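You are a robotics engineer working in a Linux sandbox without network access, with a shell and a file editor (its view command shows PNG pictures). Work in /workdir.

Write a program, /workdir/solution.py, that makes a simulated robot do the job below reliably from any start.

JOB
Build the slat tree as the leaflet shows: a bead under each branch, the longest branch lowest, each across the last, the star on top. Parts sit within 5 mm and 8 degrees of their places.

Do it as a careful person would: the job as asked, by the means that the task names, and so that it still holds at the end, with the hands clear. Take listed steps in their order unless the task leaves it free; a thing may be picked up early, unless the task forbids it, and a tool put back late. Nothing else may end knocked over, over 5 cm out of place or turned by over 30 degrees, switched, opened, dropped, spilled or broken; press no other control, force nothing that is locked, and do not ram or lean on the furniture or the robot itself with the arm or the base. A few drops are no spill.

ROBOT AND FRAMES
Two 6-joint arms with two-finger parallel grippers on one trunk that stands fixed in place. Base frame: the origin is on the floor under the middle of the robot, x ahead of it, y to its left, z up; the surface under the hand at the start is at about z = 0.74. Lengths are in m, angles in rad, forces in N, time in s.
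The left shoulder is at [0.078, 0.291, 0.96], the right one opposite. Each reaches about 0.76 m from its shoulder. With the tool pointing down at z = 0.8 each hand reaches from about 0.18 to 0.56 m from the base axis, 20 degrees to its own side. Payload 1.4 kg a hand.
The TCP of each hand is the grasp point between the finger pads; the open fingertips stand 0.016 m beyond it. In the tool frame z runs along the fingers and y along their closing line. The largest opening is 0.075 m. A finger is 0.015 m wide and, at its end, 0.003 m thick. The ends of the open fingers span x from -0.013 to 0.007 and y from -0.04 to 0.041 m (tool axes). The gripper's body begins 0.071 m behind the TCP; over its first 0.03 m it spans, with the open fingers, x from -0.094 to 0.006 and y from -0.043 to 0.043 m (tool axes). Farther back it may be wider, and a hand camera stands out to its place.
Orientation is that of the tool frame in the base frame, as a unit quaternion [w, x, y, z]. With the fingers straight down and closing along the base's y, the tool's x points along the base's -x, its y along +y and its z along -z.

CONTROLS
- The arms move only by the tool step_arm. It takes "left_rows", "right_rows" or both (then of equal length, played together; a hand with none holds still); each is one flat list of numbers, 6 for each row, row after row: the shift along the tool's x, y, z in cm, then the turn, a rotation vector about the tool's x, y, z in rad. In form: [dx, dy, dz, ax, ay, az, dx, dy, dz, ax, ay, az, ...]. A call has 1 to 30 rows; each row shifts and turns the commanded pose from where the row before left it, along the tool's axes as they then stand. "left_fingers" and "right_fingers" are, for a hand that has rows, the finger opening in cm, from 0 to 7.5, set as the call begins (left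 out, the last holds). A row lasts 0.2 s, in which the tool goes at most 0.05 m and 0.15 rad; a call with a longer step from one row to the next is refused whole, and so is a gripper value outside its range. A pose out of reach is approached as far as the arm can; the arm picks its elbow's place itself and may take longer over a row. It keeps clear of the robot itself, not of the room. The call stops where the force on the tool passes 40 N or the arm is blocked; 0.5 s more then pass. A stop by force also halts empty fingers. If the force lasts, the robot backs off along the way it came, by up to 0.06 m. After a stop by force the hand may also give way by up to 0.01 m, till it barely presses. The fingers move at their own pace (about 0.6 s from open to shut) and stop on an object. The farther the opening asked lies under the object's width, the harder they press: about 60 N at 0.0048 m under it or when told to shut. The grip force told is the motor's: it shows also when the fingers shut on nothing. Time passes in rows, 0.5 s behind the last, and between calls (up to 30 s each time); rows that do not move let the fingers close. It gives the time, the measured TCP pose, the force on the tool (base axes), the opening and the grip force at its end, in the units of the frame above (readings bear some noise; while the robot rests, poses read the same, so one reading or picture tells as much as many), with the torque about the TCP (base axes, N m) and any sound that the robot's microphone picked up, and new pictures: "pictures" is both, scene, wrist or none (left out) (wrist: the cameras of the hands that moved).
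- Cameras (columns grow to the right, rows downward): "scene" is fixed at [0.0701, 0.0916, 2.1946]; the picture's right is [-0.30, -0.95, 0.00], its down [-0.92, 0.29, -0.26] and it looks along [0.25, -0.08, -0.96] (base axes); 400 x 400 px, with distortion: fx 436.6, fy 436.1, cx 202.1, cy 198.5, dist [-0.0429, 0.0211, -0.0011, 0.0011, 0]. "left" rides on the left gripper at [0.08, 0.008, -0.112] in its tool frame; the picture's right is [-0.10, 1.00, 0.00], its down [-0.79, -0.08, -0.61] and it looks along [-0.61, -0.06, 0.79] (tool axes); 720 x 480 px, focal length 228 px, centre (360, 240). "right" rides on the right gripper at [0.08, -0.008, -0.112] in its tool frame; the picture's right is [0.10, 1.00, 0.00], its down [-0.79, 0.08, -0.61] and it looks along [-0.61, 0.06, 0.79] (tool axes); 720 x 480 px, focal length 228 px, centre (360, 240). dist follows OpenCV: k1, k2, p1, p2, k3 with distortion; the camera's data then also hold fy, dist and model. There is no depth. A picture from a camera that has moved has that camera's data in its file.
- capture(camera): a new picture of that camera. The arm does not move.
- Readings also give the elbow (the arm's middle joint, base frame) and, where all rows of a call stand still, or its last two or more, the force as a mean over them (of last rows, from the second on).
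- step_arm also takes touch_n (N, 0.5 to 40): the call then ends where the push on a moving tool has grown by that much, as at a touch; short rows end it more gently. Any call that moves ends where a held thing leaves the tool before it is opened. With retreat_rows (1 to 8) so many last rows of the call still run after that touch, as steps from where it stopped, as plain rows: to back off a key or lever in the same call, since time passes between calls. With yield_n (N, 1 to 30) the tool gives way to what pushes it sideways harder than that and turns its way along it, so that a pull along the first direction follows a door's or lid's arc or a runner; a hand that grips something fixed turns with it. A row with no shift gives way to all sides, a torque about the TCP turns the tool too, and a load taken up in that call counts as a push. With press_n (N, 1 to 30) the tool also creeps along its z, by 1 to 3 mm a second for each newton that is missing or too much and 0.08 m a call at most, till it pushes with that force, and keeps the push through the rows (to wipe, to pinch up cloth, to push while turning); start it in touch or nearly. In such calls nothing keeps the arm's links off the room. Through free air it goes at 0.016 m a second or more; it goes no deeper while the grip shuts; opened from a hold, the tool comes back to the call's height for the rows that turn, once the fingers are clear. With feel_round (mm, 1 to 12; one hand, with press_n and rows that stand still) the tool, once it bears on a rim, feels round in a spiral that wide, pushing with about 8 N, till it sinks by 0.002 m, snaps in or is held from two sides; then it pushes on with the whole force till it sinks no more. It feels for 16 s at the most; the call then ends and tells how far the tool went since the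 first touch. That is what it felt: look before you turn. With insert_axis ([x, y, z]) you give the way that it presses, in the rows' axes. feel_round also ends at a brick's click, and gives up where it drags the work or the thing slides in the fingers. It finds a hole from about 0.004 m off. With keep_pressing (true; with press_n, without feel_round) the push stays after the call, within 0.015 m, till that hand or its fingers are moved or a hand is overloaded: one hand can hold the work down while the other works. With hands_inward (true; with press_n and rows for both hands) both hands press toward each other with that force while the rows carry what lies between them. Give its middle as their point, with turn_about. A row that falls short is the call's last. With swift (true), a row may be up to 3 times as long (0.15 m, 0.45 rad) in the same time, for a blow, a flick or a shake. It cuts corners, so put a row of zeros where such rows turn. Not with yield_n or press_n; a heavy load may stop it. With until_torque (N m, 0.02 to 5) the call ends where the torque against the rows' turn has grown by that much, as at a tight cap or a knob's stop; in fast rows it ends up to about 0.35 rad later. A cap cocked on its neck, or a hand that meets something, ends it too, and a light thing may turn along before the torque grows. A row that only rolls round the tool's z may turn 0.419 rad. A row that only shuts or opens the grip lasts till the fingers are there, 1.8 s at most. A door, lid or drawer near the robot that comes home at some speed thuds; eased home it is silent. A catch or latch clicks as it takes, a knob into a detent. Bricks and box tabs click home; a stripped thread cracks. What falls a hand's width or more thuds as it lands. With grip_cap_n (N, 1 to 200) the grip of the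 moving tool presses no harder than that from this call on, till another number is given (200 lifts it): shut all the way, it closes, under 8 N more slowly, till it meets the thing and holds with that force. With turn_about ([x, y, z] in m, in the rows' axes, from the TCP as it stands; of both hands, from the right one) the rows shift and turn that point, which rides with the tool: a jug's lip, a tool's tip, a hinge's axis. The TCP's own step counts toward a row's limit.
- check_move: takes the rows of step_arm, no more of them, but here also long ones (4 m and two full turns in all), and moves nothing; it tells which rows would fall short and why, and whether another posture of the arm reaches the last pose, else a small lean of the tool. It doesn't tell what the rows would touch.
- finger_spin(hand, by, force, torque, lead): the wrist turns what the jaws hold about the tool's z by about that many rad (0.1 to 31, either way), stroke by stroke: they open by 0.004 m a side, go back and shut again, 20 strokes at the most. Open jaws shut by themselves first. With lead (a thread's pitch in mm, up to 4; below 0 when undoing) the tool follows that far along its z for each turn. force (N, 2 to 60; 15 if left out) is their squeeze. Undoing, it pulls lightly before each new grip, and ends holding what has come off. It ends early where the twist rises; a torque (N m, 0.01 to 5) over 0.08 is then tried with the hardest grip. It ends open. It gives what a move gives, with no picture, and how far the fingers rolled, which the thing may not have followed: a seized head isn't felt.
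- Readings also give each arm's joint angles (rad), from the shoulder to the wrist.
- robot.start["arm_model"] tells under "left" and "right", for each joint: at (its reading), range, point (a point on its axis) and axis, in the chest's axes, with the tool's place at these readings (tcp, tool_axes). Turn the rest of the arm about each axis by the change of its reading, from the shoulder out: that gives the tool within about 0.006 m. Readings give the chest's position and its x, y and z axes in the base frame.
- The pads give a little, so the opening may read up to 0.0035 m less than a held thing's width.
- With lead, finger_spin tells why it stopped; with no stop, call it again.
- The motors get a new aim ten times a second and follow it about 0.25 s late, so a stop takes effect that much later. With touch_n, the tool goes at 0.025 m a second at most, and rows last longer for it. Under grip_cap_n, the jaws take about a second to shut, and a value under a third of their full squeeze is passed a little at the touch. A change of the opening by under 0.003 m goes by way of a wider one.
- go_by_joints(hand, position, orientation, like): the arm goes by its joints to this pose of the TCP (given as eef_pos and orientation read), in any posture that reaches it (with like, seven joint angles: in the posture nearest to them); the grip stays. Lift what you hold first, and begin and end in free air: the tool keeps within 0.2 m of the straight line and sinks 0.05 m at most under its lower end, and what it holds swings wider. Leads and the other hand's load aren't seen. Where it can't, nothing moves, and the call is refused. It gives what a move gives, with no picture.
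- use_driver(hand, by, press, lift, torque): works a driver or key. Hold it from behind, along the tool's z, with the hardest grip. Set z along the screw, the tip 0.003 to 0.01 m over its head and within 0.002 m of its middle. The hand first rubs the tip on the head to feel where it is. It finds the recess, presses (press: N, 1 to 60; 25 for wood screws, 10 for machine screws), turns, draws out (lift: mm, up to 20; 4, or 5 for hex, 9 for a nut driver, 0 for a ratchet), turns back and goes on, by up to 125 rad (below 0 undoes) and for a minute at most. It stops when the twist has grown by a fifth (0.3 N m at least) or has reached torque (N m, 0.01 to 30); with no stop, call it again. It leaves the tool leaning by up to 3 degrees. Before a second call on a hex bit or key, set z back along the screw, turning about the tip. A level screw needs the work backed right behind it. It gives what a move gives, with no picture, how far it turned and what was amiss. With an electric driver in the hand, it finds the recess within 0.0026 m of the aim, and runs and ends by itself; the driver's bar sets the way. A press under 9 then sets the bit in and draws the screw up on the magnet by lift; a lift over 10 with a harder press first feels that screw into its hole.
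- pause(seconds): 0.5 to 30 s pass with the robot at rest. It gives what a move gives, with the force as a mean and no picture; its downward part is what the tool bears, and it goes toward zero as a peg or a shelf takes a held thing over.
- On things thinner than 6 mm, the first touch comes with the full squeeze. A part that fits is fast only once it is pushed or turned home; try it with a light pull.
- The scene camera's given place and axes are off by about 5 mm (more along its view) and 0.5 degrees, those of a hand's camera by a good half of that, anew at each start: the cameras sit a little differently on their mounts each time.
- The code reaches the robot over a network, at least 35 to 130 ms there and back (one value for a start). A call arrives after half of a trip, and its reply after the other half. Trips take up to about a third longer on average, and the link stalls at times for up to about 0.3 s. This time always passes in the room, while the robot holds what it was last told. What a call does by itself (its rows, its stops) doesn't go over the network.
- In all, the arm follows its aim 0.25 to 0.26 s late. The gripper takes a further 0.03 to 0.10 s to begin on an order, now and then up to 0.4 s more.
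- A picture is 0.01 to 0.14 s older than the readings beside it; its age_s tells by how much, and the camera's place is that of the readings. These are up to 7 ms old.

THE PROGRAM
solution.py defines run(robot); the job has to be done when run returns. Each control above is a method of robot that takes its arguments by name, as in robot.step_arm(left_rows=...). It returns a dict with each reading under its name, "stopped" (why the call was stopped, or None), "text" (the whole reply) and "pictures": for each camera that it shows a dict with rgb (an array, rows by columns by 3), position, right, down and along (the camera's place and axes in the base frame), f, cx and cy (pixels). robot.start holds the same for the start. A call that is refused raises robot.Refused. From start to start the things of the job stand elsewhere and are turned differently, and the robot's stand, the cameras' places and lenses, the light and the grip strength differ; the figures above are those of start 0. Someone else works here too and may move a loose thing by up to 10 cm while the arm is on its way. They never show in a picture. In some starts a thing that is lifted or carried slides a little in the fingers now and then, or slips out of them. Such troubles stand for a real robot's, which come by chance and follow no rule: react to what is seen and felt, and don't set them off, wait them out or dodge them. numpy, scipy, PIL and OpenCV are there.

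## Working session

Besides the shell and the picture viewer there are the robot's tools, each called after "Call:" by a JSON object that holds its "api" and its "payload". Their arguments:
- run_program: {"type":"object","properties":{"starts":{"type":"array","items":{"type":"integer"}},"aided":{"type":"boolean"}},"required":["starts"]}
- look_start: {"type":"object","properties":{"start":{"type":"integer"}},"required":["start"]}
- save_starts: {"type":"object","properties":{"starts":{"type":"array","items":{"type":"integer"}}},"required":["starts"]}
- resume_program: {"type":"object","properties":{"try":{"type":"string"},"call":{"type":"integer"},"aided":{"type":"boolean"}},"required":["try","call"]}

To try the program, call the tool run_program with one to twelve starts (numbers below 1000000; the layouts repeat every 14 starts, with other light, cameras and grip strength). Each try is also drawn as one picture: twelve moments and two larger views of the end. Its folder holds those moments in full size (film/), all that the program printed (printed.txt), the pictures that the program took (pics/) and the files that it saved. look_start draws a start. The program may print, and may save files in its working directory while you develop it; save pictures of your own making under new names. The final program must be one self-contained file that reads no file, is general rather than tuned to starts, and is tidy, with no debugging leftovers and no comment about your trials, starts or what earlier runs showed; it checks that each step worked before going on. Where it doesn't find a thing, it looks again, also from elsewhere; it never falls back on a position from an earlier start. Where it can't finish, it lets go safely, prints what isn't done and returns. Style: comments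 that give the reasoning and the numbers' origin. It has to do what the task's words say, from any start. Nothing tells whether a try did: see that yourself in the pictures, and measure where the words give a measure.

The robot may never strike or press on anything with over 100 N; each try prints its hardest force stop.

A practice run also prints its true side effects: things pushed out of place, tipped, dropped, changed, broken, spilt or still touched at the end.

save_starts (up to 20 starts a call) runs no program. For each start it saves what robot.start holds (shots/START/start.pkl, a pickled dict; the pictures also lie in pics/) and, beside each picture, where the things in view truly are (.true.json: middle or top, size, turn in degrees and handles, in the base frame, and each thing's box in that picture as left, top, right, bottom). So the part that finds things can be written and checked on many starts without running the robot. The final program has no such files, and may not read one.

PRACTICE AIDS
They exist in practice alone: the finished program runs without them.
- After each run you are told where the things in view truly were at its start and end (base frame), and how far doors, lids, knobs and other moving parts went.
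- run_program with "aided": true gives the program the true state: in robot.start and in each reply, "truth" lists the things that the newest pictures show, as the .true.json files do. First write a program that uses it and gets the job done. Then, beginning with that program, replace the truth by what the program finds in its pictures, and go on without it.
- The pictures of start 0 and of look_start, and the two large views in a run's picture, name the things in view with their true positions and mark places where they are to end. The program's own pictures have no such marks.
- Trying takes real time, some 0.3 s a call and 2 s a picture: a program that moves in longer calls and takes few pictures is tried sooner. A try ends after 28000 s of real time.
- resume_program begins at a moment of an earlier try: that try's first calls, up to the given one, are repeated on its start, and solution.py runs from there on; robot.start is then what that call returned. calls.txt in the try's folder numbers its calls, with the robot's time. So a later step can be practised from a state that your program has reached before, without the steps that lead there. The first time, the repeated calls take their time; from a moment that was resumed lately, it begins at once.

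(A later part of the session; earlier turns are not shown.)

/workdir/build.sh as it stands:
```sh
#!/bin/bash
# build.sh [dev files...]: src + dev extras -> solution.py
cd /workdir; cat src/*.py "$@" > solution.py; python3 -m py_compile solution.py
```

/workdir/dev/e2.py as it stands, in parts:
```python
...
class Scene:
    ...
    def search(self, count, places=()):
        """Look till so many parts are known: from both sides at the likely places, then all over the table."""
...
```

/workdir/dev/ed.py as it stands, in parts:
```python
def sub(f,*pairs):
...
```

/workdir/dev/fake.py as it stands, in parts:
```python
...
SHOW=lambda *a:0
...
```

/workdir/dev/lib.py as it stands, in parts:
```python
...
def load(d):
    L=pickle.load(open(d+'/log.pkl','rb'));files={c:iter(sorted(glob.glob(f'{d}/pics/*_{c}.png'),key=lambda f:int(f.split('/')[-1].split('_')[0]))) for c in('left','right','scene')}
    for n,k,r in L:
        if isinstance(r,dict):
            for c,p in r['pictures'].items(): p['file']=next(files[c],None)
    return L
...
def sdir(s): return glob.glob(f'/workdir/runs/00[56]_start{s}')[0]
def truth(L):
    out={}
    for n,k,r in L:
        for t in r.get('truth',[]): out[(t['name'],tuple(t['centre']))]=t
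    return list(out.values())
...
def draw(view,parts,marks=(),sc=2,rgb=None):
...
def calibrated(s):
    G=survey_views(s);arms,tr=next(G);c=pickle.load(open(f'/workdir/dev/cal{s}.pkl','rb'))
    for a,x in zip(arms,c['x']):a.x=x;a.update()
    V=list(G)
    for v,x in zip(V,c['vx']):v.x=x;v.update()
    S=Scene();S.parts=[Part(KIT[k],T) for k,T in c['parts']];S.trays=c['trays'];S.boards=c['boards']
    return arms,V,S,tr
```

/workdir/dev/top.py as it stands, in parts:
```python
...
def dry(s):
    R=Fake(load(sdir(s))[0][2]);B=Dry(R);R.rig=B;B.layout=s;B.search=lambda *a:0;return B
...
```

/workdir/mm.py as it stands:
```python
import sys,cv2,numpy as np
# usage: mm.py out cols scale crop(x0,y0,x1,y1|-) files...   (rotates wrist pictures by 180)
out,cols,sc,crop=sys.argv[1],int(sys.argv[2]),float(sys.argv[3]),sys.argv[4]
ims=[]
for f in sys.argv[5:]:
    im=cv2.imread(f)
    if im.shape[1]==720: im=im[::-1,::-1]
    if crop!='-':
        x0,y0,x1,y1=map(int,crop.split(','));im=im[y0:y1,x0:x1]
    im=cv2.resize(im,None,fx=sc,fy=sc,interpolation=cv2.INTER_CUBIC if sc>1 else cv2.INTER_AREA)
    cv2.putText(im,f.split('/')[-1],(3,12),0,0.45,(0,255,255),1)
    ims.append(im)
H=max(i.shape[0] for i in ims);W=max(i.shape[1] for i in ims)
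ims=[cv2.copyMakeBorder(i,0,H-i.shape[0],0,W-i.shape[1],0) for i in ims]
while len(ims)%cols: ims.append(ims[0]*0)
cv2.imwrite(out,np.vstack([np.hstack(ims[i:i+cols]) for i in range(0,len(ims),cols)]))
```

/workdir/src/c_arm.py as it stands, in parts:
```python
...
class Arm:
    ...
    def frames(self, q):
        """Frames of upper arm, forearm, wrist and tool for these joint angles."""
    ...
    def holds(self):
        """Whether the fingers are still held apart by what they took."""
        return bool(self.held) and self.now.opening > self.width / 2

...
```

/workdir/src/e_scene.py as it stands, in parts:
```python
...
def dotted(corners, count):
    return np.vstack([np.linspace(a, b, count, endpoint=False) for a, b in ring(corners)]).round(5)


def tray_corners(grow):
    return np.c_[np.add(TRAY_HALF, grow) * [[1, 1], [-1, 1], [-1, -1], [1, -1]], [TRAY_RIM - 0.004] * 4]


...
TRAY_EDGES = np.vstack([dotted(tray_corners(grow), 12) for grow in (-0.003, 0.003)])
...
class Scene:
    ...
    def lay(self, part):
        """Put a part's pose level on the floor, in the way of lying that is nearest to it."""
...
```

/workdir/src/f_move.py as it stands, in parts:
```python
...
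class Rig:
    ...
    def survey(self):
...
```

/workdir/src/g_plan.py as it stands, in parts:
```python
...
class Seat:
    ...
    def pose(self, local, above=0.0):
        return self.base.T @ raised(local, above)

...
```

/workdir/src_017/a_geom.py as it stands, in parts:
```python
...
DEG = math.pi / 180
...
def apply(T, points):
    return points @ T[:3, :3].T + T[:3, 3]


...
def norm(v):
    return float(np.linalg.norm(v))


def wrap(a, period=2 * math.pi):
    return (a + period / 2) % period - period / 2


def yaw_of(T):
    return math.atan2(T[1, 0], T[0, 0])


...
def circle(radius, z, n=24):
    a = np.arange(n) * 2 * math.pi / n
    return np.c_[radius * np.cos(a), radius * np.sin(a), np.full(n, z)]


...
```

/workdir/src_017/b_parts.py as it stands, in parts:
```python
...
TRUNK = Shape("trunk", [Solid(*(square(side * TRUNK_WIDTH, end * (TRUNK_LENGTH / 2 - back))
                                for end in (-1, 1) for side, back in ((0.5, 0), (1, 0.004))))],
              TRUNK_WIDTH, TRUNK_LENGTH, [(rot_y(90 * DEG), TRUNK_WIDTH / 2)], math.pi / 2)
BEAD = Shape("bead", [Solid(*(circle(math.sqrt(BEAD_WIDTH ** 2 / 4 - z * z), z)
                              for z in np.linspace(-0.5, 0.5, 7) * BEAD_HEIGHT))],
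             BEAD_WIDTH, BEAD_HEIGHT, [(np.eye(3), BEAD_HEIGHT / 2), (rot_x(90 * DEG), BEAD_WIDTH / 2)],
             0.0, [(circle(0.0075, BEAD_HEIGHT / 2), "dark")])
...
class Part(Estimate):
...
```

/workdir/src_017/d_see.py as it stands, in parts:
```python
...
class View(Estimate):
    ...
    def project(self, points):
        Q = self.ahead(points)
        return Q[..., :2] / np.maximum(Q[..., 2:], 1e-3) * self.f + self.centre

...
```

```bash
cd /workdir; cat src/h_build.py; cat dev/dbg.py dev/rec.py
```

```text
# ---------------------------------------------------------------- building

ENTRY = 0.012  # three times the trunk's taper: by then a part is on, or plainly held up
MAX_STEPS, MAX_MISHAPS = 120, 20
# Where to look for a thing that is missing: beside the robot's shelf first, which the survey sees worst.
LOOKOUTS = [(x, side * y) for x in (0.17, 0.45, 0.68) for y in (0.52, 0.3, 0.08) for side in (-1, 1)]


class Builder(Rig):
    def __init__(self, robot):
        super().__init__(robot)
        self.tree = []  # the stand and what is mounted on it, from below

    def seat(self):
        """Where the next part of the leaflet goes."""
        shape, stand = KIT[len(self.tree)], self.tree[0]
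        if shape is TRUNK:
            return Seat(stand, shape, (STAND_HEIGHT + TRUNK_LENGTH) / 2 - STAND_DEPTH, STAND_DEPTH, [0])
        trunk, stack = self.tree[1], self.tree[2:]
        foot = STAND_DEPTH - TRUNK_LENGTH / 2 + sum(part.shape.height for part in stack)
        turns = [yaw_of(part.guess) for part in stack if part.shape is not BEAD]
        if shape is BEAD:
            turns = [0]
        elif shape is STAR:  # the leaflet shows it in line with the longest branch
            turns = turns[:1]
        else:
            turns = [turns[-1] + math.pi / 2] if turns else [0, math.pi / 2]
        return Seat(trunk, shape, foot + shape.height / 2, TRUNK_LENGTH / 2 - foot, turns)

    # Looking

    def inspect(self, arm, points, distance, slope, *left_out):
        """A view of these points from a good place, as a list: empty where this arm has none."""
        hiders = [piece for thing in self.scene.things if thing not in left_out for piece in thing.pieces()]
        for tool in islice(self.viewpoints(arm, points, hiders, self.room(), distance, slope), 0, 4, 3):
            with suppress(Mishap):
                self.arrive(arm, [tool], OPEN)
                return self.look(arm)
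        return []

    def nearest_arms(self, xy):
        return sorted((arm for arm in self.arms if not arm.held), key=lambda arm: norm(arm.foot[:2] - xy))

    def looks_at(self, points, distance, slope, *left_out):
        """Views of these points, as they are asked for: from where both hands are, then from nearer by each free one."""
        yield self.look(*sorted(self.arms, key=lambda arm: norm(arm.tool[:3, 3] - points.mean(0))))
        for arm in self.nearest_arms(points.mean(0)[:2]):
            yield self.inspect(arm, points, distance, slope, *left_out)

    def search(self, count, places=()):
        """Look till so many parts are known: from both sides at the likely places, then all over the table."""
        looks = [(arm, xy) for xy in places for arm in self.nearest_arms(xy)]
        for arm, xy in looks + [(self.nearest_arms(xy)[0], xy) for xy in LOOKOUTS]:
            if len(self.scene.parts) < min(count, len(KIT)):
                spot = circle(0.02, TABLE_Z + 0.02, 6) + [*xy, 0]
                for view in self.inspect(arm, spot, 0.28, 55 * DEG, *self.scene.parts):
                    self.scene.notice(view, self.tree)
                    SHOW('search', [view], [], [])

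    def lose(self, part, xy):
        self.scene.parts.remove(part)
        self.scene.lost_at.append(xy)

    def see_stand(self):
        """The stand's turn shows only in its small hole, so that is measured from near."""
        for stand in self.tree:
            hole = apply(stand.T, STAND.rims[1][0])
            views = first(self.inspect(arm, hole, 0.2, 65 * DEG, stand) for arm in self.nearest_arms(stand.xy))
            LOG('stand before', yaw_of(stand.T) / DEG)
            self.scene.best_turn(stand, views or [])
            SHOW('stand', views, [stand], [])

    def see_loose(self, arm, part):
        """Measure a part anew, right before the hand goes down to it."""
        view = self.look(arm)[0]
        marks = match([view], [part], self.scene.things, [part.loosen(0.003, 0.05, 0.0005)], (8, 4, 2, 2))
        SHOW('before', [view], [part], marks)
        self.scene.lay(part)
        if not borne_out(marks, part):
            self.lose(part, part.xy)
            raise Mishap(f"the {part.shape.name} is no longer where it was")

    def see_held(self, arm):
        """Measure how a part sits in the fingers. If it has slid far, other first guesses are tried."""
        view, part = self.look(arm)[0], arm.held
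        if not arm.holds():
            arm.held = None
            self.lose(part, arm.tool[:2, 3])
            raise Mishap(f"the {part.shape.name} has slipped out")
        results, before = [], part.local
        for x, z, turn in sorted(product((0, -0.007, 0.007), (0, -0.007, 0.007), (0, -0.3, 0.3)), key=np.count_nonzero):
            part.expect(pose(rot_y(turn), PAD + [x, 0, z]) @ pose(p=-PAD) @ before).loosen(0.004, 0.1, 0.003, 0.1)
            marks = match([view], [part], [], [part], (10, 6, 3, 2, 2))
            results.append((agreement(marks, part)[0] - 0.05 * np.count_nonzero([x, z, turn]), part.local))
            if results[-1][0] > 0.6:
                break
        score, local = max(results, key=lambda result: result[0])
        part.expect(local if score > 0.45 else before)
        SHOW('held', [view], [part], marks)
        LOG('in hand', len(results), (local[:3, 3] - before[:3, 3]) * 1e3, rotvec(local[:3, :3] @ before[:3, :3].T) / DEG)
        return score > 0.45

    def fit_tree(self, views, *more):
        """Measure the tree, which wobbles and slides a little at each touch, as the first view sees it."""
        stand, *others = parts = [*self.tree, *more]
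        free = views[1:] + [self.scene.lay(stand).loosen(0.004, 0.02, 0.0007, 0.003), *others]
        marks = match(views, parts, self.scene.things, free, (8, 4, 2, 2))
        SHOW('tree', views, self.tree[:2] + list(more), marks) if views else 0
        return marks

    def find_tree(self):
        """Look for a tree that is not where it was; tells whether it is found."""
        stand, before = self.tree[0], self.tree[0].T
        for views in self.looks_at(circle(0.05, TABLE_Z + 0.08, 6) + [*stand.xy, 0], 0.32, 45 * DEG, *self.tree):
            if views:
                stand.expect(seek_tree(views, self.tree))
                marks = self.fit_tree(views)
                if agreement(marks, self.tree[:2][-1])[0] > 0.45:
                    return True
                stand.expect(before)
        return False

    def see_top(self):
        """Whether the part that was mounted last is seen on its seat."""
        part = self.tree[-1]
        for views in self.looks_at(apply(part.T, part.shape.corners), 0.25, 20 * DEG, *self.tree):
            if borne_out(self.fit_tree(views), part) and norm((part.local - part.guess)[:3, 3]) < 0.005:
                return True
            part.expect(part.guess, part.spread)
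        return False

    # Handling

    def take(self, plan):
        _, part, grip, _ = plan
        arm, opening = grip.arm, grip.opening(part.T, self.room(part))
        self.arrive(arm, grip.approach(part.T), opening)
        self.see_loose(arm, part)
        high, over, tool = grip.approach(part.T)
        try:
            self.glide(arm, over, tool)
            self.settle(arm, tool)
            self.grip(arm, SHUT)
            LOG('width', arm.now.opening, grip.width)
            if not -0.006 < arm.now.opening - grip.width < 0.001:  # the pads give by up to 3.5 mm
                raise arm.mishap(tool, f"missed the {part.shape.name}")
            part.attach(Estimate().expect(arm.tool))
            arm.held, arm.width = part, grip.width
        finally:
            if not arm.held:
                self.lose(part, part.xy)
                self.release(arm, opening)
            self.glide(arm, over, high)

    def put(self, plan):
        _, part, grip, goal = plan
        arm, opening = grip.arm, grip.opening(goal, self.room())
        self.arrive(arm, grip.approach(goal))
        self.see_held(arm)
        grip.local = part.local
        high, over, tool = grip.approach(goal)
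        try:
            self.glide(arm, over, tool)
            self.settle(arm, tool)
            self.release(arm, opening)
            part.parent = None
            self.scene.lay(part.expect(arm.tool @ grip.local))
        finally:
            self.glide(arm, over, high)

    def push(self, plan):
        """Drag or swing a part with the shut fingertips; where it has got to is looked for afterward."""
        _, part, tip, goal = plan
        arm, way = tip.arm, goal[:3, 3] - part.T[:3, 3]
        way *= 1 + 0.005 / norm(way)  # the tip's play in a hole and the arm's give
        self.arrive(arm, [raised(tip.tool(part.T), ARRIVAL), tip.tool(part.T), tip.tool(goal)], SHUT)
        self.see_loose(arm, part)
        tool = tip.tool(part.T)
        self.lose(part, goal[:2, 3])
        try:
            self.glide(arm, raised(tool, 0.01))
            self.settle(arm, raised(tool, 0.01))
            self.glide(arm, tool, pace=0.1)
            LOG('tip down', (arm.tool - tool)[:3, 3] * 1e3, arm.now.force)
            self.glide(arm, shifted(tool, way), pace=0.12)
            LOG('pulled', (arm.tool - shifted(tool, way))[:3, 3] * 1e3, arm.now.force, 'goal', goal[:3, 3] * 1e3, yaw_of(goal) / DEG)
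        finally:
            self.glide(arm, raised(arm.tool, ARRIVAL))

    def watch(self, plan, seat, drop):
        """Post the other hand's camera where it sees part and trunk meet, across the carrying hand's view."""
        _, part, grip, local = plan
        arm, watcher = grip.arm, self.other(grip.arm)
        way = [grip.tool(seat.pose(local, above)) for above in (seat.slide + HOVER, seat.slide + ARRIVAL, (seat.slide + drop) / 2, drop)]
        swept = [piece for tool in way + [backed(way[-1], RETREAT)] for piece in arm.pieces(arm.motors_for(tool)[0])]
        mouth = seat.pose(local, seat.slide - part.shape.height / 2)[:3, 3]
        points = mouth + np.outer(np.linspace(0, 0.06, 7) if part.shape is TRUNK else np.linspace(-0.008, 0.006, 7), UP)
        hiders = hand_pieces(way[0], grip.width) + [piece for f in self.scene.fixtures for piece in f.pieces()]
        room = Room([t for t in self.scene.things if t is not part], swept + arm.pieces())
        for tool in self.viewpoints(watcher, points, hiders, room, 0.22, 25 * DEG):
            if abs(tool[:3, 1] @ way[0][:3, 1]) < 0.8:
                return self.travel(watcher, tool, OPEN)
        LOG('NO WATCH')
        return self.rest(watcher)

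    def measure(self, plan, seat, above):
        """How far the held part's lower end is off its way, so far above the seat: shift, and turn in rad."""
        _, part, grip, local = plan
        for again in (False, True):
            if again and not self.see_held(grip.arm):
                raise Mishap(f"the {part.shape.name} can't be seen in the fingers")
            marks = self.fit_tree(self.look(grip.arm, self.other(grip.arm)), part.loosen(0.003, 0.05, 0.003, 0.06))
            if agreement(marks, part)[0] > 0.5:
                break
        if above > seat.slide and agreement(marks, seat.base)[0] < 0.3:
            self.find_tree()
            raise Mishap(f"the {seat.base.shape.name} is no longer where it was")
        grip.local, goal = part.local, seat.pose(local, above)
        low = -np.sign(goal[2, 2]) * part.shape.height / 2 * UP
        shift, turn = apply(part.T, low) - apply(goal, low), rotvec(part.T[:3, :3] @ goal[:3, :3].T)
        LOG('off', above - seat.slide, shift * 1e3, turn / DEG, grip.arm.now.force)
        return shift, norm(turn[:2] if part.shape is BEAD else turn)

    def enter(self, plan, seat):
        """Line the part up by both cameras and feed its first bit; tells whether it went on."""
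        _, part, grip, local = plan
        # The taper takes up 2.8 mm. Friction leaves a random 1 to 2 mm of each correction, so
        # the demand is eased from one correction to the next.
        for within in np.linspace(0.0012, 0.0024, 7):
            self.glide(grip.arm, grip.tool(seat.pose(local, seat.slide + HOVER)))
            shift, turn = self.measure(plan, seat, seat.slide + HOVER)
            if norm(shift[:2]) < within and turn < 2 * DEG:
                break
            self.correct(grip.arm, shift)
        self.glide(grip.arm, grip.tool(seat.pose(local, seat.slide - ENTRY)), pace=0.08)
        shift, turn = self.measure(plan, seat, seat.slide - ENTRY)
        return norm(shift[:2]) < 0.006 and shift[2] < ENTRY - 0.005 and turn < 8 * DEG

    def mount(self, plan, seat):
        _, part, grip, local = plan
        arm, drop = grip.arm, seat.recall(seat.drop, grip, local)
        self.watch(plan, seat, drop)
        self.travel(arm, grip.tool(seat.pose(local, seat.slide + ARRIVAL)))
        self.measure(plan, seat, seat.slide + ARRIVAL)
        entered = False
        try:
            entered = self.enter(plan, seat)
            if entered:
                # Trunk and star are pressed home with some 5 N; the others are set down.
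                self.glide(arm, grip.tool(seat.pose(local, drop - 0.004 * (part.shape in (TRUNK, STAR)))), pace=0.2)
                LOG('down', drop, (arm.tool - grip.tool(seat.pose(local, drop)))[:3, 3] * 1e3, arm.now.force)
        except Mishap as mishap:
            print(f"{part.shape.name}: {mishap}")
        if arm.holds() and not entered:
            self.glide(arm, raised(arm.tool, HOVER + 0.003), grip.tool(seat.pose(local, seat.slide + ARRIVAL)), pace=0.1)
            raise Mishap(f"the {part.shape.name} did not go on")
        self.release(arm, grip.width + RELEASE)
        self.tree.append(seat.fill(part, local))
        self.glide(arm, backed(arm.tool, RETREAT))
        # What was seen to be on the trunk can't have left it, so it is enough that the tree still stands.
        if not (self.see_top() or (entered and self.find_tree())):
            self.lose(self.tree.pop(), seat.base.xy)
            raise Mishap(f"the {part.shape.name} is not on its seat")

    # The job

    def step(self):
        """Do the next thing that the leaflet's next part needs."""
        if self.scene.lost_at:
            places, self.scene.lost_at = self.scene.lost_at, []
            self.search(len(self.scene.parts) + len(places), places)
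        seat = self.seat()
        for arm in self.arms:
            if arm.held:
                return self.deliver(arm, seat)
        parts = sorted((p for p in self.scene.all(seat.shape) if p not in self.tree), key=lambda p: norm(p.xy - seat.base.xy))
        if not parts:
            self.scene.lost_at.append(seat.base.xy)
            raise Mishap(f"no {seat.shape.name} is to be seen")
        plan = cheapest(plan_mount(self, p, p.T, seat) for p in parts) or first(plan_shift(self, p, p.T, seat) for p in parts)
        if plan:
            LOG('take', plan.part.shape.name, plan.grip.arm.name, lean_of(plan.grip.tool(plan.part.T)) / DEG, plan.cost)
            return self.take(plan)
        plan = first(planner(self, p) for planner in (plan_drag, plan_turn) for p in parts)
        if not plan:
            self.lose(parts[0], parts[0].xy)
            raise Mishap(f"no hand gets at the {seat.shape.name}")
        LOG('push', plan.part.shape.name, plan.grip.arm.name)
        return self.push(plan)

    def deliver(self, arm, seat):
        """Mount what a hand holds, or put it down for a better grip."""
        part, seen = arm.held, self.see_held(arm)
        grip = Grip(arm, part.shape, part.local, arm.width)
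        plan = seen and plan_mount(self, part, part.T, seat, grip)
        if plan:
            LOG('mount', part.shape.name, plan.cost)
            return self.mount(plan, seat)
        plan = plan_shift(self, part, part.T, seat, grip) or plan_shift(self, part, part.T, None, grip)
        if not plan:
            raise Mishap(f"there is no place to put the {part.shape.name} down")
        LOG('put', part.shape.name, plan.cost)
        return self.put(plan)

    def build(self):
        self.survey()
        self.search(len(KIT))
        self.tree, mishaps = self.scene.all(STAND), 0
        self.see_stand()
        for _ in range(MAX_STEPS):
            if 0 < len(self.tree) < len(KIT) and mishaps < MAX_MISHAPS:
                try:
                    self.step()
                except (Mishap, self.robot.Refused) as mishap:
                    print(f"Trying again: {mishap}")
                    LOG('MISHAP', mishap)
                    mishaps += 1

    def finish(self):
        """Put down what is still held and take both hands clear."""
        for arm in sorted(self.arms, key=lambda arm: not arm.held):
            try:
                if arm.holds():
                    part = arm.held
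                    plan = plan_shift(self, part, part.T, None, Grip(arm, part.shape, part.local, arm.width))
                    if plan:
                        self.put(plan)
                self.rest(arm)
            except (Mishap, self.robot.Refused) as mishap:
                print(f"The {arm.name} arm stays where it is: {mishap}")


def run(robot):
    builder = Builder(robot)
    try:
        builder.build()
    except Exception as error:  # whatever it is, the hands still have to let go and get clear
        print(f"Giving up: {error!r}")
        LOG(__import__('traceback').format_exc())
    builder.finish()
    left = [shape.name for shape in KIT[len(builder.tree):]]
    print("Not mounted: " + ", ".join(left) if left else "The tree is built.")

# ---- dev only: logging
MAX_MISHAPS=6
import time as _t
np.set_printoptions(precision=2,suppress=True,linewidth=190)
_LF=open('log.txt','w');_N=[0];_T0=_t.process_time()
def LOG(*a):
    a=[round(float(x),4) if isinstance(x,(float,np.floating)) else x for x in a]
    print(f'[{len(REC.log)-1} {_t.process_time()-_T0:.0f}s]',*a,file=_LF,flush=True)
_KN={'tree bead':'bead','tree branch':'branch','log slice stand':'stand','square tree trunk':'trunk','tree top star':'star'}
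def SHOW(tag,views,parts,marks):
    out=[]
    for p in parts:
        a,n=agreement(marks,p);s=f'{p.shape.kind} {a:.2f}/{n}'
        c=[q for q in REC.last.get('truth',[]) if _KN.get(q['name'])==p.shape.kind]
        if c:
            q=min(c,key=lambda q:norm(q['centre']-p.T[:3,3]));s+=f" d{((p.T[:3,3]-q['centre'])*1e3).round(1)} tilt {math.acos(min(1,abs(p.T[2,2])))/DEG:.1f}/{q['tilt']} yaw {yaw_of(p.T)/DEG:.1f}/{q['yaw']:.0f} z{q['centre'][2]}"
        out.append(s)
    LOG(tag,' | '.join(out));ims=[]
    for v in views[:2]:
        m=v.maps;g=m[...,0];im=np.dstack([g*np.exp(-m[...,2]),g,g*np.exp(m[...,1])]).clip(0,255).astype(np.uint8)
        if not parts:ims.append(im[::-1,::-1]);continue
        o=np.int32(np.clip(v.project(parts[-1].T[:3,3])-[130,170],0,[460,220]));im=cv2.resize(im[o[1]:o[1]+260,o[0]:o[0]+260],None,fx=2,fy=2,interpolation=cv2.INTER_CUBIC)
        for p in parts:
            for so,T in p.pieces():
                P=apply(T,so.corners)
                if v.ahead(P)[:,2].min()>.01: cv2.polylines(im,[np.int32(((hull_of(v.project(P))-o+.5)*2-.5)*8)],True,(255,0,255),1,cv2.LINE_AA,3)
        for k in marks:
            if k.view is v:
                for u in k.pixels: cv2.circle(im,tuple(int(x) for x in (u-o+.5)*2),0,(255,255,0),-1)
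        ims.append(im[::-1,::-1])
    cv2.imwrite(f'show_{len(REC.log)-1:04d}_{tag}.jpg',np.hstack(ims),[1,85])

# ---- dev only: record replies
import pickle as _pk, time as _tm
class _Rec:
    def __init__(s,robot):
        s.r=robot;s.start=robot.start;s.Refused=robot.Refused;s.log=[('start',{},s.slim(robot.start))];s.last=robot.start
    def slim(s,r):
        r=dict(r);r['pictures']={k:{a:b for a,b in p.items() if a!='rgb'} for k,p in (r.get('pictures') or {}).items()};return r
    def __getattr__(s,n):
        def f(**k):
            try: r=getattr(s.r,n)(**k)
            except s.Refused as e:
                s.log.append((n,k,str(e)));raise
            s.log.append((n,k,s.slim(r)));s.last=r;return r
        return f
_run=run
def run(robot):
    global REC
    REC=_Rec(robot)
    try:_run(REC)
    finally:_pk.dump(REC.log,open('log.pkl','wb'))
```

```bash
cd /workdir/dev; cat fake.py; cat par.sh; cat ed.py; cat lib.py; cat top.py; ls
```

```text
"""Planning dry run: perfect robot, no pictures."""
from lib import *
class Fake:
    class Refused(Exception):pass
    def __init__(s,st):
        s.start=st;s.arms={n:Arm(n,st) for n in('left','right')};s.w={n:.075 for n in s.arms};s.n=0;s.rows=0;s.hold=None
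    def reply(s):
        r={'stopped':None}
        for n,a in s.arms.items():
            x,y,z,w=Rotation.from_matrix(a.aim[:3,:3]).as_quat();T=a.frames(a.solve(a.aim)[0]-FRICTION_LAG*s.rig.arms[n=='right'].heading)[-1];x,y,z,w=Rotation.from_matrix(T[:3,:3]).as_quat()
            r.update({n+'_orientation':[w,x,y,z],n+'_eef_pos':T[:3,3],n+'_gripper_width':s.w[n],n+'_contact_force':[0,0,0]})
        return r
    def step_arm(s,**k):
        s.n+=1
        for n,a in s.arms.items():
            R=np.reshape(k.get(n+'_rows',[]),(-1,6));assert len(R)<=30;s.rows+=len(R)
            for row in R:
                assert norm(row[:3])<=5 and norm(row[3:])<=.15,row;a.aim=a.aim@pose(rot(row[3:]),row[:3]/100)
            if n+'_fingers' in k:s.w[n]=k[n+'_fingers']/100 or s.hold
        return s.reply()
    def go_by_joints(s,**k):s.arms[k['hand']].aim=s.rig.arms[k['hand']=='right'].aim;return s.reply()
    def capture(s,**k):s.n+=1;return s.reply()
class Dry(Builder):
    def survey(s):
        c=pickle.load(open(f'/workdir/dev/cal{s.layout}.pkl','rb'))
        for a,x in zip(s.arms,c['x']):a.x=x;a.update()
        S=s.scene;S.parts=[Part(KIT[k],T) for k,T in c['parts']];S.trays=c['trays'];S.fixtures+=[Part(TRAY,T) for T in S.trays]+[Part(BOARD,T) for T in c['boards']]+[Part(CHEST,c['chest'])];S.area=c['area']
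    def look(s,*arms):
        V=[Estimate().expect(arm.tool) for arm in arms];s.robot.n+=1
        for arm,v in zip(arms,V):
            v.arm=arm
            if arm.held:arm.held.parent=v
        return V
    def take(s,plan):
        s.robot.hold=plan.grip.width;return super().take(plan)
    def push(s,plan):
        p=plan.part;T=p.T;s.robot.hold=0.;super().push(plan);s.scene.parts.append(p)
        tip=apply(plan.grip.tool(T),PAD)
        if norm(tip[:2]-T[:2,3])<.02:p.expect(plan.goal)
        else:
            h=T[:3,0]*p.shape.length/2;h*=np.sign(h@(tip-T[:3,3]));pv=T[:3,3]-.5*h;p.expect(pose(rot_z(.55*np.sign(np.cross(h,(plan.goal-T)[:3,3])[2])),pv)@pose(p=-pv)@T)
        s.inspect(s.nearest_arms(p.xy)[0],circle(0.02, TABLE_Z + 0.02, 6) + [*p.xy, 0], 0.28, 55 * DEG, *s.scene.parts) or print('NOVIEW')
match=lambda *a:[]
agreement=lambda *a:(1,100)
SHOW=lambda *a:0
def LOG(*a):
    if a[0] in('put','push','MISHAP','NO WATCH'):print(*a[:2],end='; ',flush=True)
import lib;lib.borne_out=lambda *a:True;lib.match,lib.agreement,lib.SHOW,lib.LOG=match,agreement,SHOW,LOG
if __name__=='__main__':
  for s in map(int,sys.argv[1:]):
    R=Fake(load(sdir(s))[0][2]);B=Dry(R);R.rig=B;B.layout=s;t=time.time();print(s,end=': ')
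    lib.MAX_MISHAPS=3;B.search=lambda *a:0;B.build();B.finish();print('TREE',len(B.tree),end=' ')
    print('calls',R.n,'rows',R.rows,f'{time.time()-t:.0f}s')
cd /workdir/dev; (python3 $1 0 1 2 3 4 5 6 > o1.txt 2>&1 & python3 $1 7 8 9 10 11 12 13 > o2.txt 2>&1; wait); cat o1.txt o2.txt | grep -v '^ *[~^]*$' | cut -c1-420
def sub(f,*pairs):
    import glob
    f=f if '/' in f else glob.glob(f'/workdir/src/{f}_*.py')[0];s=open(f).read()
    for a,b in zip(pairs[::2],pairs[1::2]):
        if isinstance(a,tuple):
            i=s.index(a[0]);j=s.index(a[1],i) if a[1] else len(s);s=s[:i]+b+s[j:]
        else:
            assert a in s,a
            s=s.replace(a,b)
    open(f,'w').write(s)
import os;os.environ['OMP_NUM_THREADS']='1'
import glob,pickle,json,sys,time
LOG=print
for f in sorted(glob.glob('/workdir/src/*.py')): exec(compile(open(f).read(),f,'exec'))
cv2.setNumThreads(1)
np.set_printoptions(precision=3,suppress=True,linewidth=190)
def load(d):
    L=pickle.load(open(d+'/log.pkl','rb'));files={c:iter(sorted(glob.glob(f'{d}/pics/*_{c}.png'),key=lambda f:int(f.split('/')[-1].split('_')[0]))) for c in('left','right','scene')}
    for n,k,r in L:
        if isinstance(r,dict):
            for c,p in r['pictures'].items(): p['file']=next(files[c],None)
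    return L
def pic(p): return dict(p,rgb=cv2.imread(p['file'])[...,::-1].copy())
def sdir(s): return glob.glob(f'/workdir/runs/00[56]_start{s}')[0]
def truth(L):
    out={}
    for n,k,r in L:
        for t in r.get('truth',[]): out[(t['name'],tuple(t['centre']))]=t
    return list(out.values())
def survey_views(s):
    L=load(sdir(s));st=L[0][2];arms=[Arm(n,st) for n in('left','right')]
    yield arms,truth(L)
    for n,k,r in L:
        for a in arms:
            for row in np.reshape(k.get(a.name+'_rows',[]),(-1,6)): a.aim=a.aim@pose(rot(row[3:]),row[:3]/100)
            a.now=Posture(a,r)
            if k:a.now.lag=a.solve(a.aim)[0]-a.now.q
        for a,o in zip(arms,arms[::-1]): yield View(a,pic(r['pictures'][a.name]),o)
def draw(view,parts,marks=(),sc=2,rgb=None):
    m=view.maps;g=m[...,0];im=np.dstack([g*np.exp(-m[...,2]),g,g*np.exp(m[...,1])]).clip(0,255).astype(np.uint8)
    im=cv2.resize(im,None,fx=sc,fy=sc,interpolation=cv2.INTER_CUBIC)
    for p in parts:
        for so,T in (p.pieces() if hasattr(p,'pieces') else [p]):
            P=apply(T,so.corners)
            if view.ahead(P)[:,2].min()>.01: cv2.polylines(im,[np.int32(((hull_of(view.project(P))+.5)*sc-.5)*8)],True,(255,0,255),1,cv2.LINE_AA,3)
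    for k in marks:
        if k.view is view:
            for u in k.pixels: cv2.circle(im,tuple(np.int32((u+.5)*sc)),1,(255,255,0),-1)
    return im[::-1,::-1].copy()
def calibrated(s):
    G=survey_views(s);arms,tr=next(G);c=pickle.load(open(f'/workdir/dev/cal{s}.pkl','rb'))
    for a,x in zip(arms,c['x']):a.x=x;a.update()
    V=list(G)
    for v,x in zip(V,c['vx']):v.x=x;v.update()
    S=Scene();S.parts=[Part(KIT[k],T) for k,T in c['parts']];S.trays=c['trays'];S.boards=c['boards']
    return arms,V,S,tr
from fake import *
def top(S,extra=(),hi=()):
    im=np.full((900,1400,3),255,np.uint8);px=lambda P:np.int32(np.c_[700-P[:,1]*1000,950-P[:,0]*1000])
    cv2.polylines(im,[px(S.area)],True,(200,200,200),1)
    for t in S.things:
        for so,T in t.pieces():cv2.polylines(im,[cv2.convexHull(px(apply(T,so.corners)))],True,(0,0,255) if t in hi else (0,130,0) if t.shape.kind=='branch' else (0,0,0),1,cv2.LINE_AA)
    for so,T in extra:cv2.polylines(im,[cv2.convexHull(px(apply(T,so.corners)))],True,(255,0,0),1,cv2.LINE_AA)
    return im
def dry(s):
    R=Fake(load(sdir(s))[0][2]);B=Dry(R);R.rig=B;B.layout=s;B.search=lambda *a:0;return B
if __name__=='__main__':
    for s in range(14):
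        B=dry(s);B.survey();cv2.imwrite(f'/tmp/top{s:02d}.png',top(B.scene))
arm0.py
c1.py
c2.py
c3.py
cal0.pkl
cal1.pkl
cal10.pkl
cal11.pkl
cal12.pkl
cal13.pkl
cal2.pkl
cal3.pkl
cal4.pkl
cal5.pkl
cal6.pkl
cal7.pkl
cal8.pkl
cal9.pkl
dbg.py
dry.sh
e1.py
e2.py
e3.py
e4.py
ed.py
f1.py
fake.py
g1.py
g2.py
g3.py
g4.pkl
g4.py
g5.py
g6.py
g7.py
k1.py
k10.py
k11.py
k2.py
k3.py
k4.py
k5.py
k6.py
k7.py
k8.py
k9.py
kin.py
lib.py
m1.pkl
m1.py
m2.py
m3.pkl
m3.py
m4.py
m5.py
m6.py
o1.txt
o2.txt
p1.py
p2.py
p3.py
p4.py
p5.py
par.sh
q1.py
r1.py
rec.py
rp.py
s1.py
s2.py
s3.py
s4.py
s5.py
t1.py
t2.py
ta.pkl
tb.pkl
top.py
v1.py
v2.py
v3.py
v4.py
v5.py
v6.py
v7.py
vis0.py
```

```bash
cd /workdir; grep -n "grip_cap" -r src_017 src | head; sed -n '/def grip/,/def follow/p' src_017/f_move.py
```

```text
src_017/f_move.py:146:        self.play({arm: []}, opening, grip_cap_n=force)
    def grip(self, arm, opening, force=200):
        self.play({arm: []}, opening, grip_cap_n=force)

    def follow(self, ways, pace=1.0, fingers=None):
```

```bash
cd /workdir/dev; python3 - <<'E'
from ed import sub
sub('c','return bool(self.held) and self.now.opening > self.width / 2','return bool(self.held) and self.width / 2 < self.now.opening < self.width + 0.004')
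sub('h',"SHOW('stand', views, [stand], [])","SHOW('stand', views, [stand], []) if views else 0")
sub('/workdir/dev/fake.py',"S.area=c['area']\n","S.area=c['area']\n        if s.layout==2:S.parts.append(S.lay(Part(BEAD,pose(p=[.158,-.482,.75]))))\n")
E
cd ..; ./build.sh dev/dbg.py dev/rec.py; cd dev; time bash par.sh fake.py
```

```text
0: put bead; put 70 mm branch; put 48 mm branch; TREE 17 calls 389 rows 2776 36s
1: put bead; push 158 mm branch; put 158 mm branch; put 114 mm branch; push 92 mm branch; put 92 mm branch; put 70 mm branch; put bead; put star; TREE 17 calls 474 rows 3531 55s
2: put bead; Trying again: no hand gets at the 136 mm branch
MISHAP no hand gets at the 136 mm branch; Trying again: no 136 mm branch is to be seen
MISHAP no 136 mm branch is to be seen; Trying again: no 136 mm branch is to be seen
MISHAP no 136 mm branch is to be seen; TREE 7 calls 146 rows 1112 18s
3: put bead; put 70 mm branch; push 48 mm branch; TREE 17 calls 383 rows 2634 33s
4: put bead; push 180 mm branch; put 158 mm branch; put 114 mm branch; TREE 17 calls 403 rows 2864 38s
5: put trunk; put bead; push 158 mm branch; push 114 mm branch; Trying again: no hand gets at the bead
MISHAP no hand gets at the bead; Trying again: no bead is to be seen
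MISHAP no bead is to be seen; Trying again: no bead is to be seen
MISHAP no bead is to be seen; TREE 14 calls 318 rows 2225 33s
6: put bead; push 158 mm branch; put 136 mm branch; push bead; put 48 mm branch; TREE 17 calls 405 rows 2818 31s
7: put bead; put bead; push 48 mm branch; TREE 17 calls 375 rows 2573 32s
8: put bead; push 180 mm branch; push 158 mm branch; push 92 mm branch; put 92 mm branch; put 70 mm branch; put 48 mm branch; TREE 17 calls 438 rows 3099 60s
9: put bead; put 114 mm branch; put bead; put star; TREE 17 calls 403 rows 2903 35s
10: put trunk; put bead; put 48 mm branch; TREE 17 calls 378 rows 2630 36s
11: put bead; put 180 mm branch; put 92 mm branch; NO WATCH; put 70 mm branch; put bead; push 48 mm branch; push 48 mm branch; push 48 mm branch; TREE 17 calls 461 rows 3537 51s
12: put bead; push 158 mm branch; put 158 mm branch; put 114 mm branch; put 70 mm branch; TREE 17 calls 412 rows 2804 26s
13: put bead; put 114 mm branch; put 70 mm branch; push 48 mm branch; TREE 17 calls 390 rows 2703 30s
real	4m30.611s
user	8m31.110s
sys	0m0.246s
```

```bash
cd /workdir/dev; python3 top.py; cd ..; python3 mm.py /tmp/m.png 1 0.9 - /tmp/top02.png /tmp/top05.png
```

```text
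(no output)
```

View /tmp/m.png

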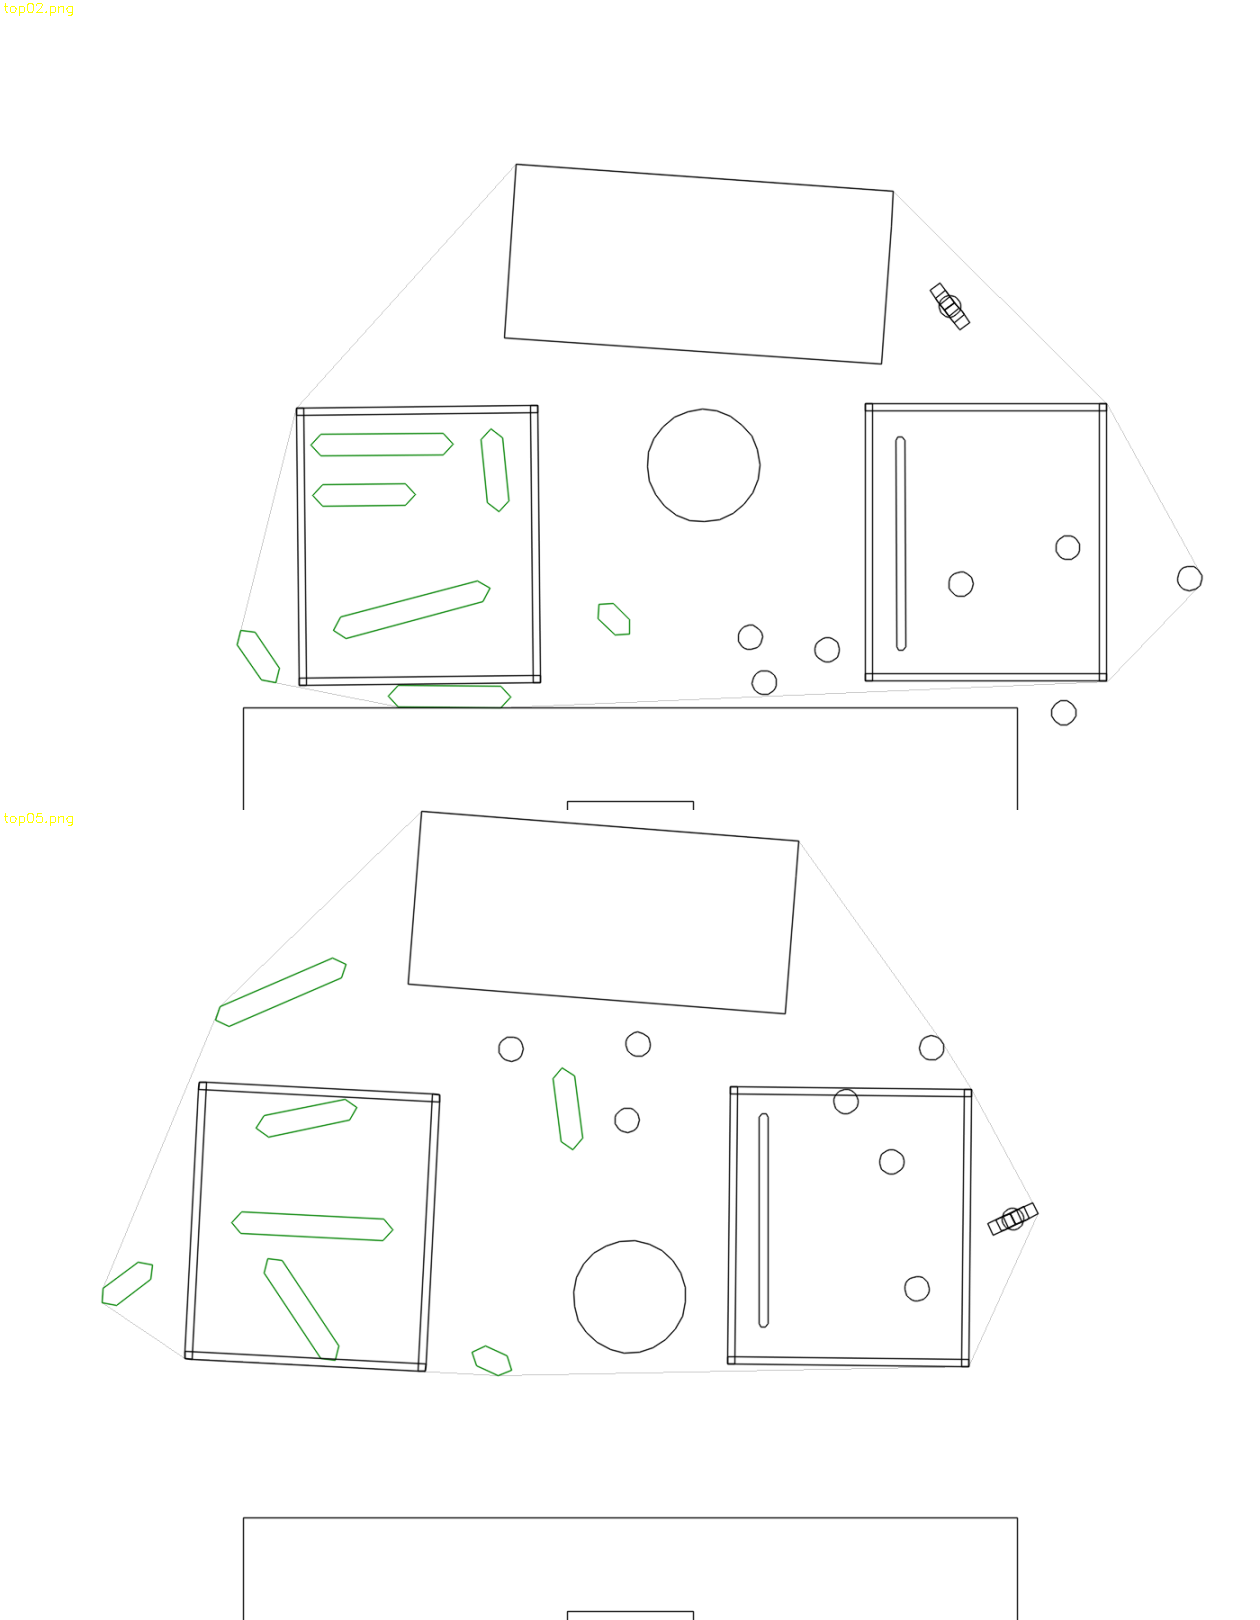

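```bash
cd /workdir/dev; python3 - <<'E'
from top import *
for s in (5,2):
    B=dry(s);B.survey()
    for t in truth(load(sdir(s))):print(t['name'],t['centre'],t['yaw'],t['tilt'],t.get('size'))
    for T in B.scene.trays:print(T[:3,3],yaw_of(T)/DEG)
    for p in B.scene.parts:print(p.shape.name,p.T[:3,3], end='; ')
E
ls ../shots/5 ../shots/5/pics; ls ../runs | tail -20
```

```text
log slice stand [0.41, 0.001, 0.758] -7.0 0 [0.124, 0.124, 0.036]
square tree trunk [0.494, -0.148, 0.749] -90.0 90 [0.01, 0.01, 0.237]
tree bead [0.685, 0.133, 0.748] -42.0 0 [0.027, 0.027, 0.016]
tree branch [0.488, 0.354, 0.75] -93.0 0 [0.18, 0.024, 0.012]
tree bead [0.686, -0.335, 0.748] 131.0 0 [0.027, 0.027, 0.016]
tree branch [0.748, 0.389, 0.746] -67.0 0 [0.158, 0.024, 0.012]
tree bead [0.418, -0.319, 0.752] 104.0 0 [0.027, 0.027, 0.016]
tree branch [0.395, 0.366, 0.75] -146.0 0 [0.136, 0.024, 0.012]
tree bead [0.69, -0.009, 0.748] -66.0 0 [0.027, 0.027, 0.016]
tree branch [0.608, 0.361, 0.75] -78.0 0 [0.114, 0.024, 0.012]
tree bead [0.627, -0.24, 0.752] 131.0 0 [0.027, 0.027, 0.016]
tree branch [0.619, 0.07, 0.746] -173.0 0 [0.092, 0.024, 0.012]
tree bead [0.559, -0.29, 0.752] -29.0 0 [0.027, 0.027, 0.016]
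tree branch [0.424, 0.56, 0.746] 126.0 0 [0.07, 0.024, 0.012]
tree bead [0.606, 0.004, 0.748] 51.0 0 [0.027, 0.027, 0.016]
tree branch [0.338, 0.155, 0.746] 66.0 0 [0.048, 0.024, 0.012]
tree top star [0.496, -0.425, 0.771] 115.0 0 [0.055, 0.024, 0.062]
[0.487 0.353 0.74 ] -3.0
[ 0.487 -0.244  0.74 ] -0.5
92 mm branch [0.618 0.069 0.746]; 48 mm branch [0.338 0.154 0.746]; bead [ 0.559 -0.291  0.752]; bead [ 0.418 -0.319  0.752]; bead [0.605 0.003 0.748]; trunk [ 0.494 -0.148  0.749]; stand [0.409 0.    0.758]; bead [ 0.69  -0.009  0.748]; bead [ 0.626 -0.24   0.752]; bead [0.684 0.132 0.748]; bead [ 0.686 -0.335  0.748]; 180 mm branch [0.487 0.353 0.75 ]; star [ 0.496 -0.425  0.771]; 136 mm branch [0.395 0.365 0.75 ]; 70 mm branch [0.423 0.559 0.746]; 114 mm branch [0.608 0.359 0.75 ]; 158 mm branch [0.747 0.388 0.746]; log slice stand [0.432, -0.081, 0.758] -90.0 0 [0.124, 0.124, 0.036]
square tree trunk [0.345, -0.3, 0.749] -90.0 90 [0.01, 0.01, 0.237]
tree bead [0.241, -0.133, 0.748] -87.0 0 [0.027, 0.027, 0.016]
tree branch [0.274, 0.243, 0.75] 105.0 0 [0.18, 0.024, 0.012]
tree bead [0.339, -0.486, 0.752] 179.0 0 [0.027, 0.027, 0.016]
tree branch [0.457, 0.275, 0.75] -90.0 0 [0.158, 0.024, 0.012]
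tree bead [0.191, -0.148, 0.748] 115.0 0 [0.027, 0.027, 0.016]
tree branch [0.176, 0.201, 0.746] -91.0 0 [0.136, 0.024, 0.012]
tree bead [0.304, -0.621, 0.748] 56.0 0 [0.027, 0.027, 0.016]
tree branch [0.401, 0.295, 0.75] -90.0 0 [0.114, 0.024, 0.012]
tree bead [0.158, -0.482, 0.748] 158.0 0 [0.027, 0.027, 0.016]
tree branch [0.428, 0.15, 0.75] 5.0 0 [0.092, 0.024, 0.012]
tree bead [0.227, -0.218, 0.748] 61.0 0 [0.027, 0.027, 0.016]
tree branch [0.223, 0.414, 0.746] -145.0 0 [0.07, 0.024, 0.012]
tree bead [0.299, -0.367, 0.752] -1.0 0 [0.027, 0.027, 0.016]
tree branch [0.262, 0.019, 0.746] -134.0 0 [0.048, 0.024, 0.012]
tree top star [0.608, -0.356, 0.771] 38.0 0 [0.055, 0.024, 0.062]
tree branch tray [0.345, 0.235, 0.747] -90.0 0 [0.27, 0.31, 0.014]
tree bead tray [0.345, -0.395, 0.747] -90.0 0 [0.27, 0.31, 0.014]
slat tree leaflet [0.658, -0.078, 0.873] -94.0 0 [0.42, 0.193, 0.265]
[0.344 0.235 0.74 ] 0.5
[ 0.347 -0.396  0.74 ] 0.0
48 mm branch [0.262 0.018 0.746]; 92 mm branch [0.428 0.15  0.75 ]; bead [ 0.228 -0.219  0.748]; 114 mm branch [0.4   0.295 0.75 ]; bead [ 0.192 -0.149  0.748]; bead [ 0.242 -0.134  0.748]; 180 mm branch [0.273 0.242 0.75 ]; bead [ 0.301 -0.368  0.752]; stand [ 0.433 -0.082  0.758]; bead [ 0.342 -0.486  0.752]; trunk [ 0.346 -0.301  0.75 ]; 158 mm branch [0.456 0.275 0.75 ]; star [ 0.61  -0.355  0.77 ]; bead [ 0.307 -0.622  0.748]; 70 mm branch [0.221 0.413 0.746]; 136 mm branch [0.176 0.2   0.746]; bead [ 0.158 -0.482  0.748]; ../shots/5:
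pics
start.pkl

../shots/5/pics:
000_left.json
000_left.png
000_left.true.json
000_right.json
000_right.png
000_right.true.json
000_scene.json
000_scene.png
000_scene.true.json
010_start16
010_start19
010_start22
011_start15
011_start16
011_start19
011_start21
011_start24
011_start25
012_start15
013_start15
014_start15
015_start19
016_start19
017_start15
017_start18
017_start19
017_start20
017_start22
017_start25
```

```bash
cd /workdir/dev; cat > t3.py <<'E'
from top import *
import re
TR={}
for f in glob.glob('../shots/*/pics/*.true.json'):
    s=int(f.split('/')[2])%14
    J=json.load(open(f));J=J if isinstance(J,list) else J.get('things',J)
    for t in J:
        if 'tray' in t['name'] or 'leaflet' in t['name']:TR.setdefault((s,t['name']),t)
for d in sorted(glob.glob('../runs/00[3-6]*/log.pkl')):
    s=int(re.search(r'start(\d+)',d)[1])%14
    for n,k,r in pickle.load(open(d,'rb')):
        for t in r.get('truth',[]) if isinstance(r,dict) else []:
            if 'tray' in t['name'] or 'leaflet' in t['name']:TR.setdefault((s,t['name']),t)
pickle.dump(TR,open('TR.pkl','wb'))
for s in range(14):
    B=dry(s);B.survey();out=[]
    tr=[p for p in B.scene.parts if p.shape is TRUNK][0]
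    for T in B.scene.trays:
        c=[t for (k,n),t in TR.items() if k==s and 'tray' in n and norm(t['centre'][:2]-T[:2,3])<.1]
        out.append(f"{T[:2,3]} {yaw_of(T)/DEG:.1f}"+(f" err {((T[:2,3]-c[0]['centre'][:2])*1e3).round()} {wrap(yaw_of(T)/DEG-c[0]['yaw'],90):.1f}" if c else ''))
    print(s,out)
E
python3 t3.py
```

```text
Traceback (most recent call last):
  File "/workdir/dev/t3.py", line 11, in <module>
    for n,k,r in pickle.load(open(d,'rb')):
        ^^^^^
ValueError: not enough values to unpack (expected 3, got 2)
```

```bash
cd /workdir/dev; sed -i 's/00\[3-6\]\*/00[5-6]*/' t3.py; python3 t3.py
```

```text
0 ['[ 0.439 -0.351] 3.0', '[0.376 0.329] 4.0']
1 ['[ 0.463 -0.235] 0.0', '[0.445 0.385] 0.0']
2 ['[0.344 0.235] 0.5 err [-1.  0.] 0.5', '[ 0.347 -0.396] 0.0 err [ 2. -1.] 0.0']
3 ['[0.431 0.302] 5.0', '[ 0.494 -0.411] 4.0']
4 ['[0.395 0.235] -0.0', '[ 0.407 -0.403] -0.5']
5 ['[0.487 0.353] -3.0', '[ 0.487 -0.244] -0.5']
6 ['[ 0.384 -0.312] -2.5', '[0.389 0.351] 3.5']
7 ['[0.437 0.306] -2.0', '[ 0.445 -0.345] -0.0']
8 ['[ 0.493 -0.245] 0.0 err [-2.  0.] 0.0', '[0.494 0.384] 0.0']
9 ['[0.394 0.335] 0.0 err [-1.  0.] 0.0', '[ 0.414 -0.295] 0.0 err [-1.  0.] 0.0']
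10 ['[0.554 0.399] 1.0', '[ 0.539 -0.294] -0.0']
11 ['[0.395 0.186] 0.0', '[ 0.394 -0.444] 0.0']
12 ['[0.494 0.284] 0.0', '[ 0.522 -0.41 ] 6.5']
13 ['[0.439 0.4  ] 0.0', '[ 0.444 -0.246] -0.0']
```

```bash
cd /workdir/dev; cat > t4.py <<'E'
from top import *
s=int(sys.argv[1]);k=int(sys.argv[2])
arms,V,S,tr=calibrated(s);T=S.trays[k]
vs=sorted(V,key=lambda v:-v.frames(v.project(apply(T,TRAY_EDGES))).mean()/norm(v.eye-T[:3,3]))[:4]
ims=[]
for i,v in enumerate(vs):
    im=draw(v,[],sc=2)[::-1,::-1].copy()
    for P,c in((np.c_[dotted(tray_corners(.004),40)[:,:2],[.014]*160],(255,0,255)),(np.c_[dotted(tray_corners(-.004),40)[:,:2],[.014]*160],(0,255,255))):
        for u in v.project(apply(T,P)):cv2.circle(im,tuple(np.int32((u+.5)*2)),1,c,-1)
    cv2.imwrite(f'/tmp/tr{i}.png',im[::-1,::-1])
E
python3 t4.py 5 1; cd ..; python3 mm.py /tmp/m.png 1 1 - /tmp/tr0.png /tmp/tr1.png
```

```text
(no output)
```

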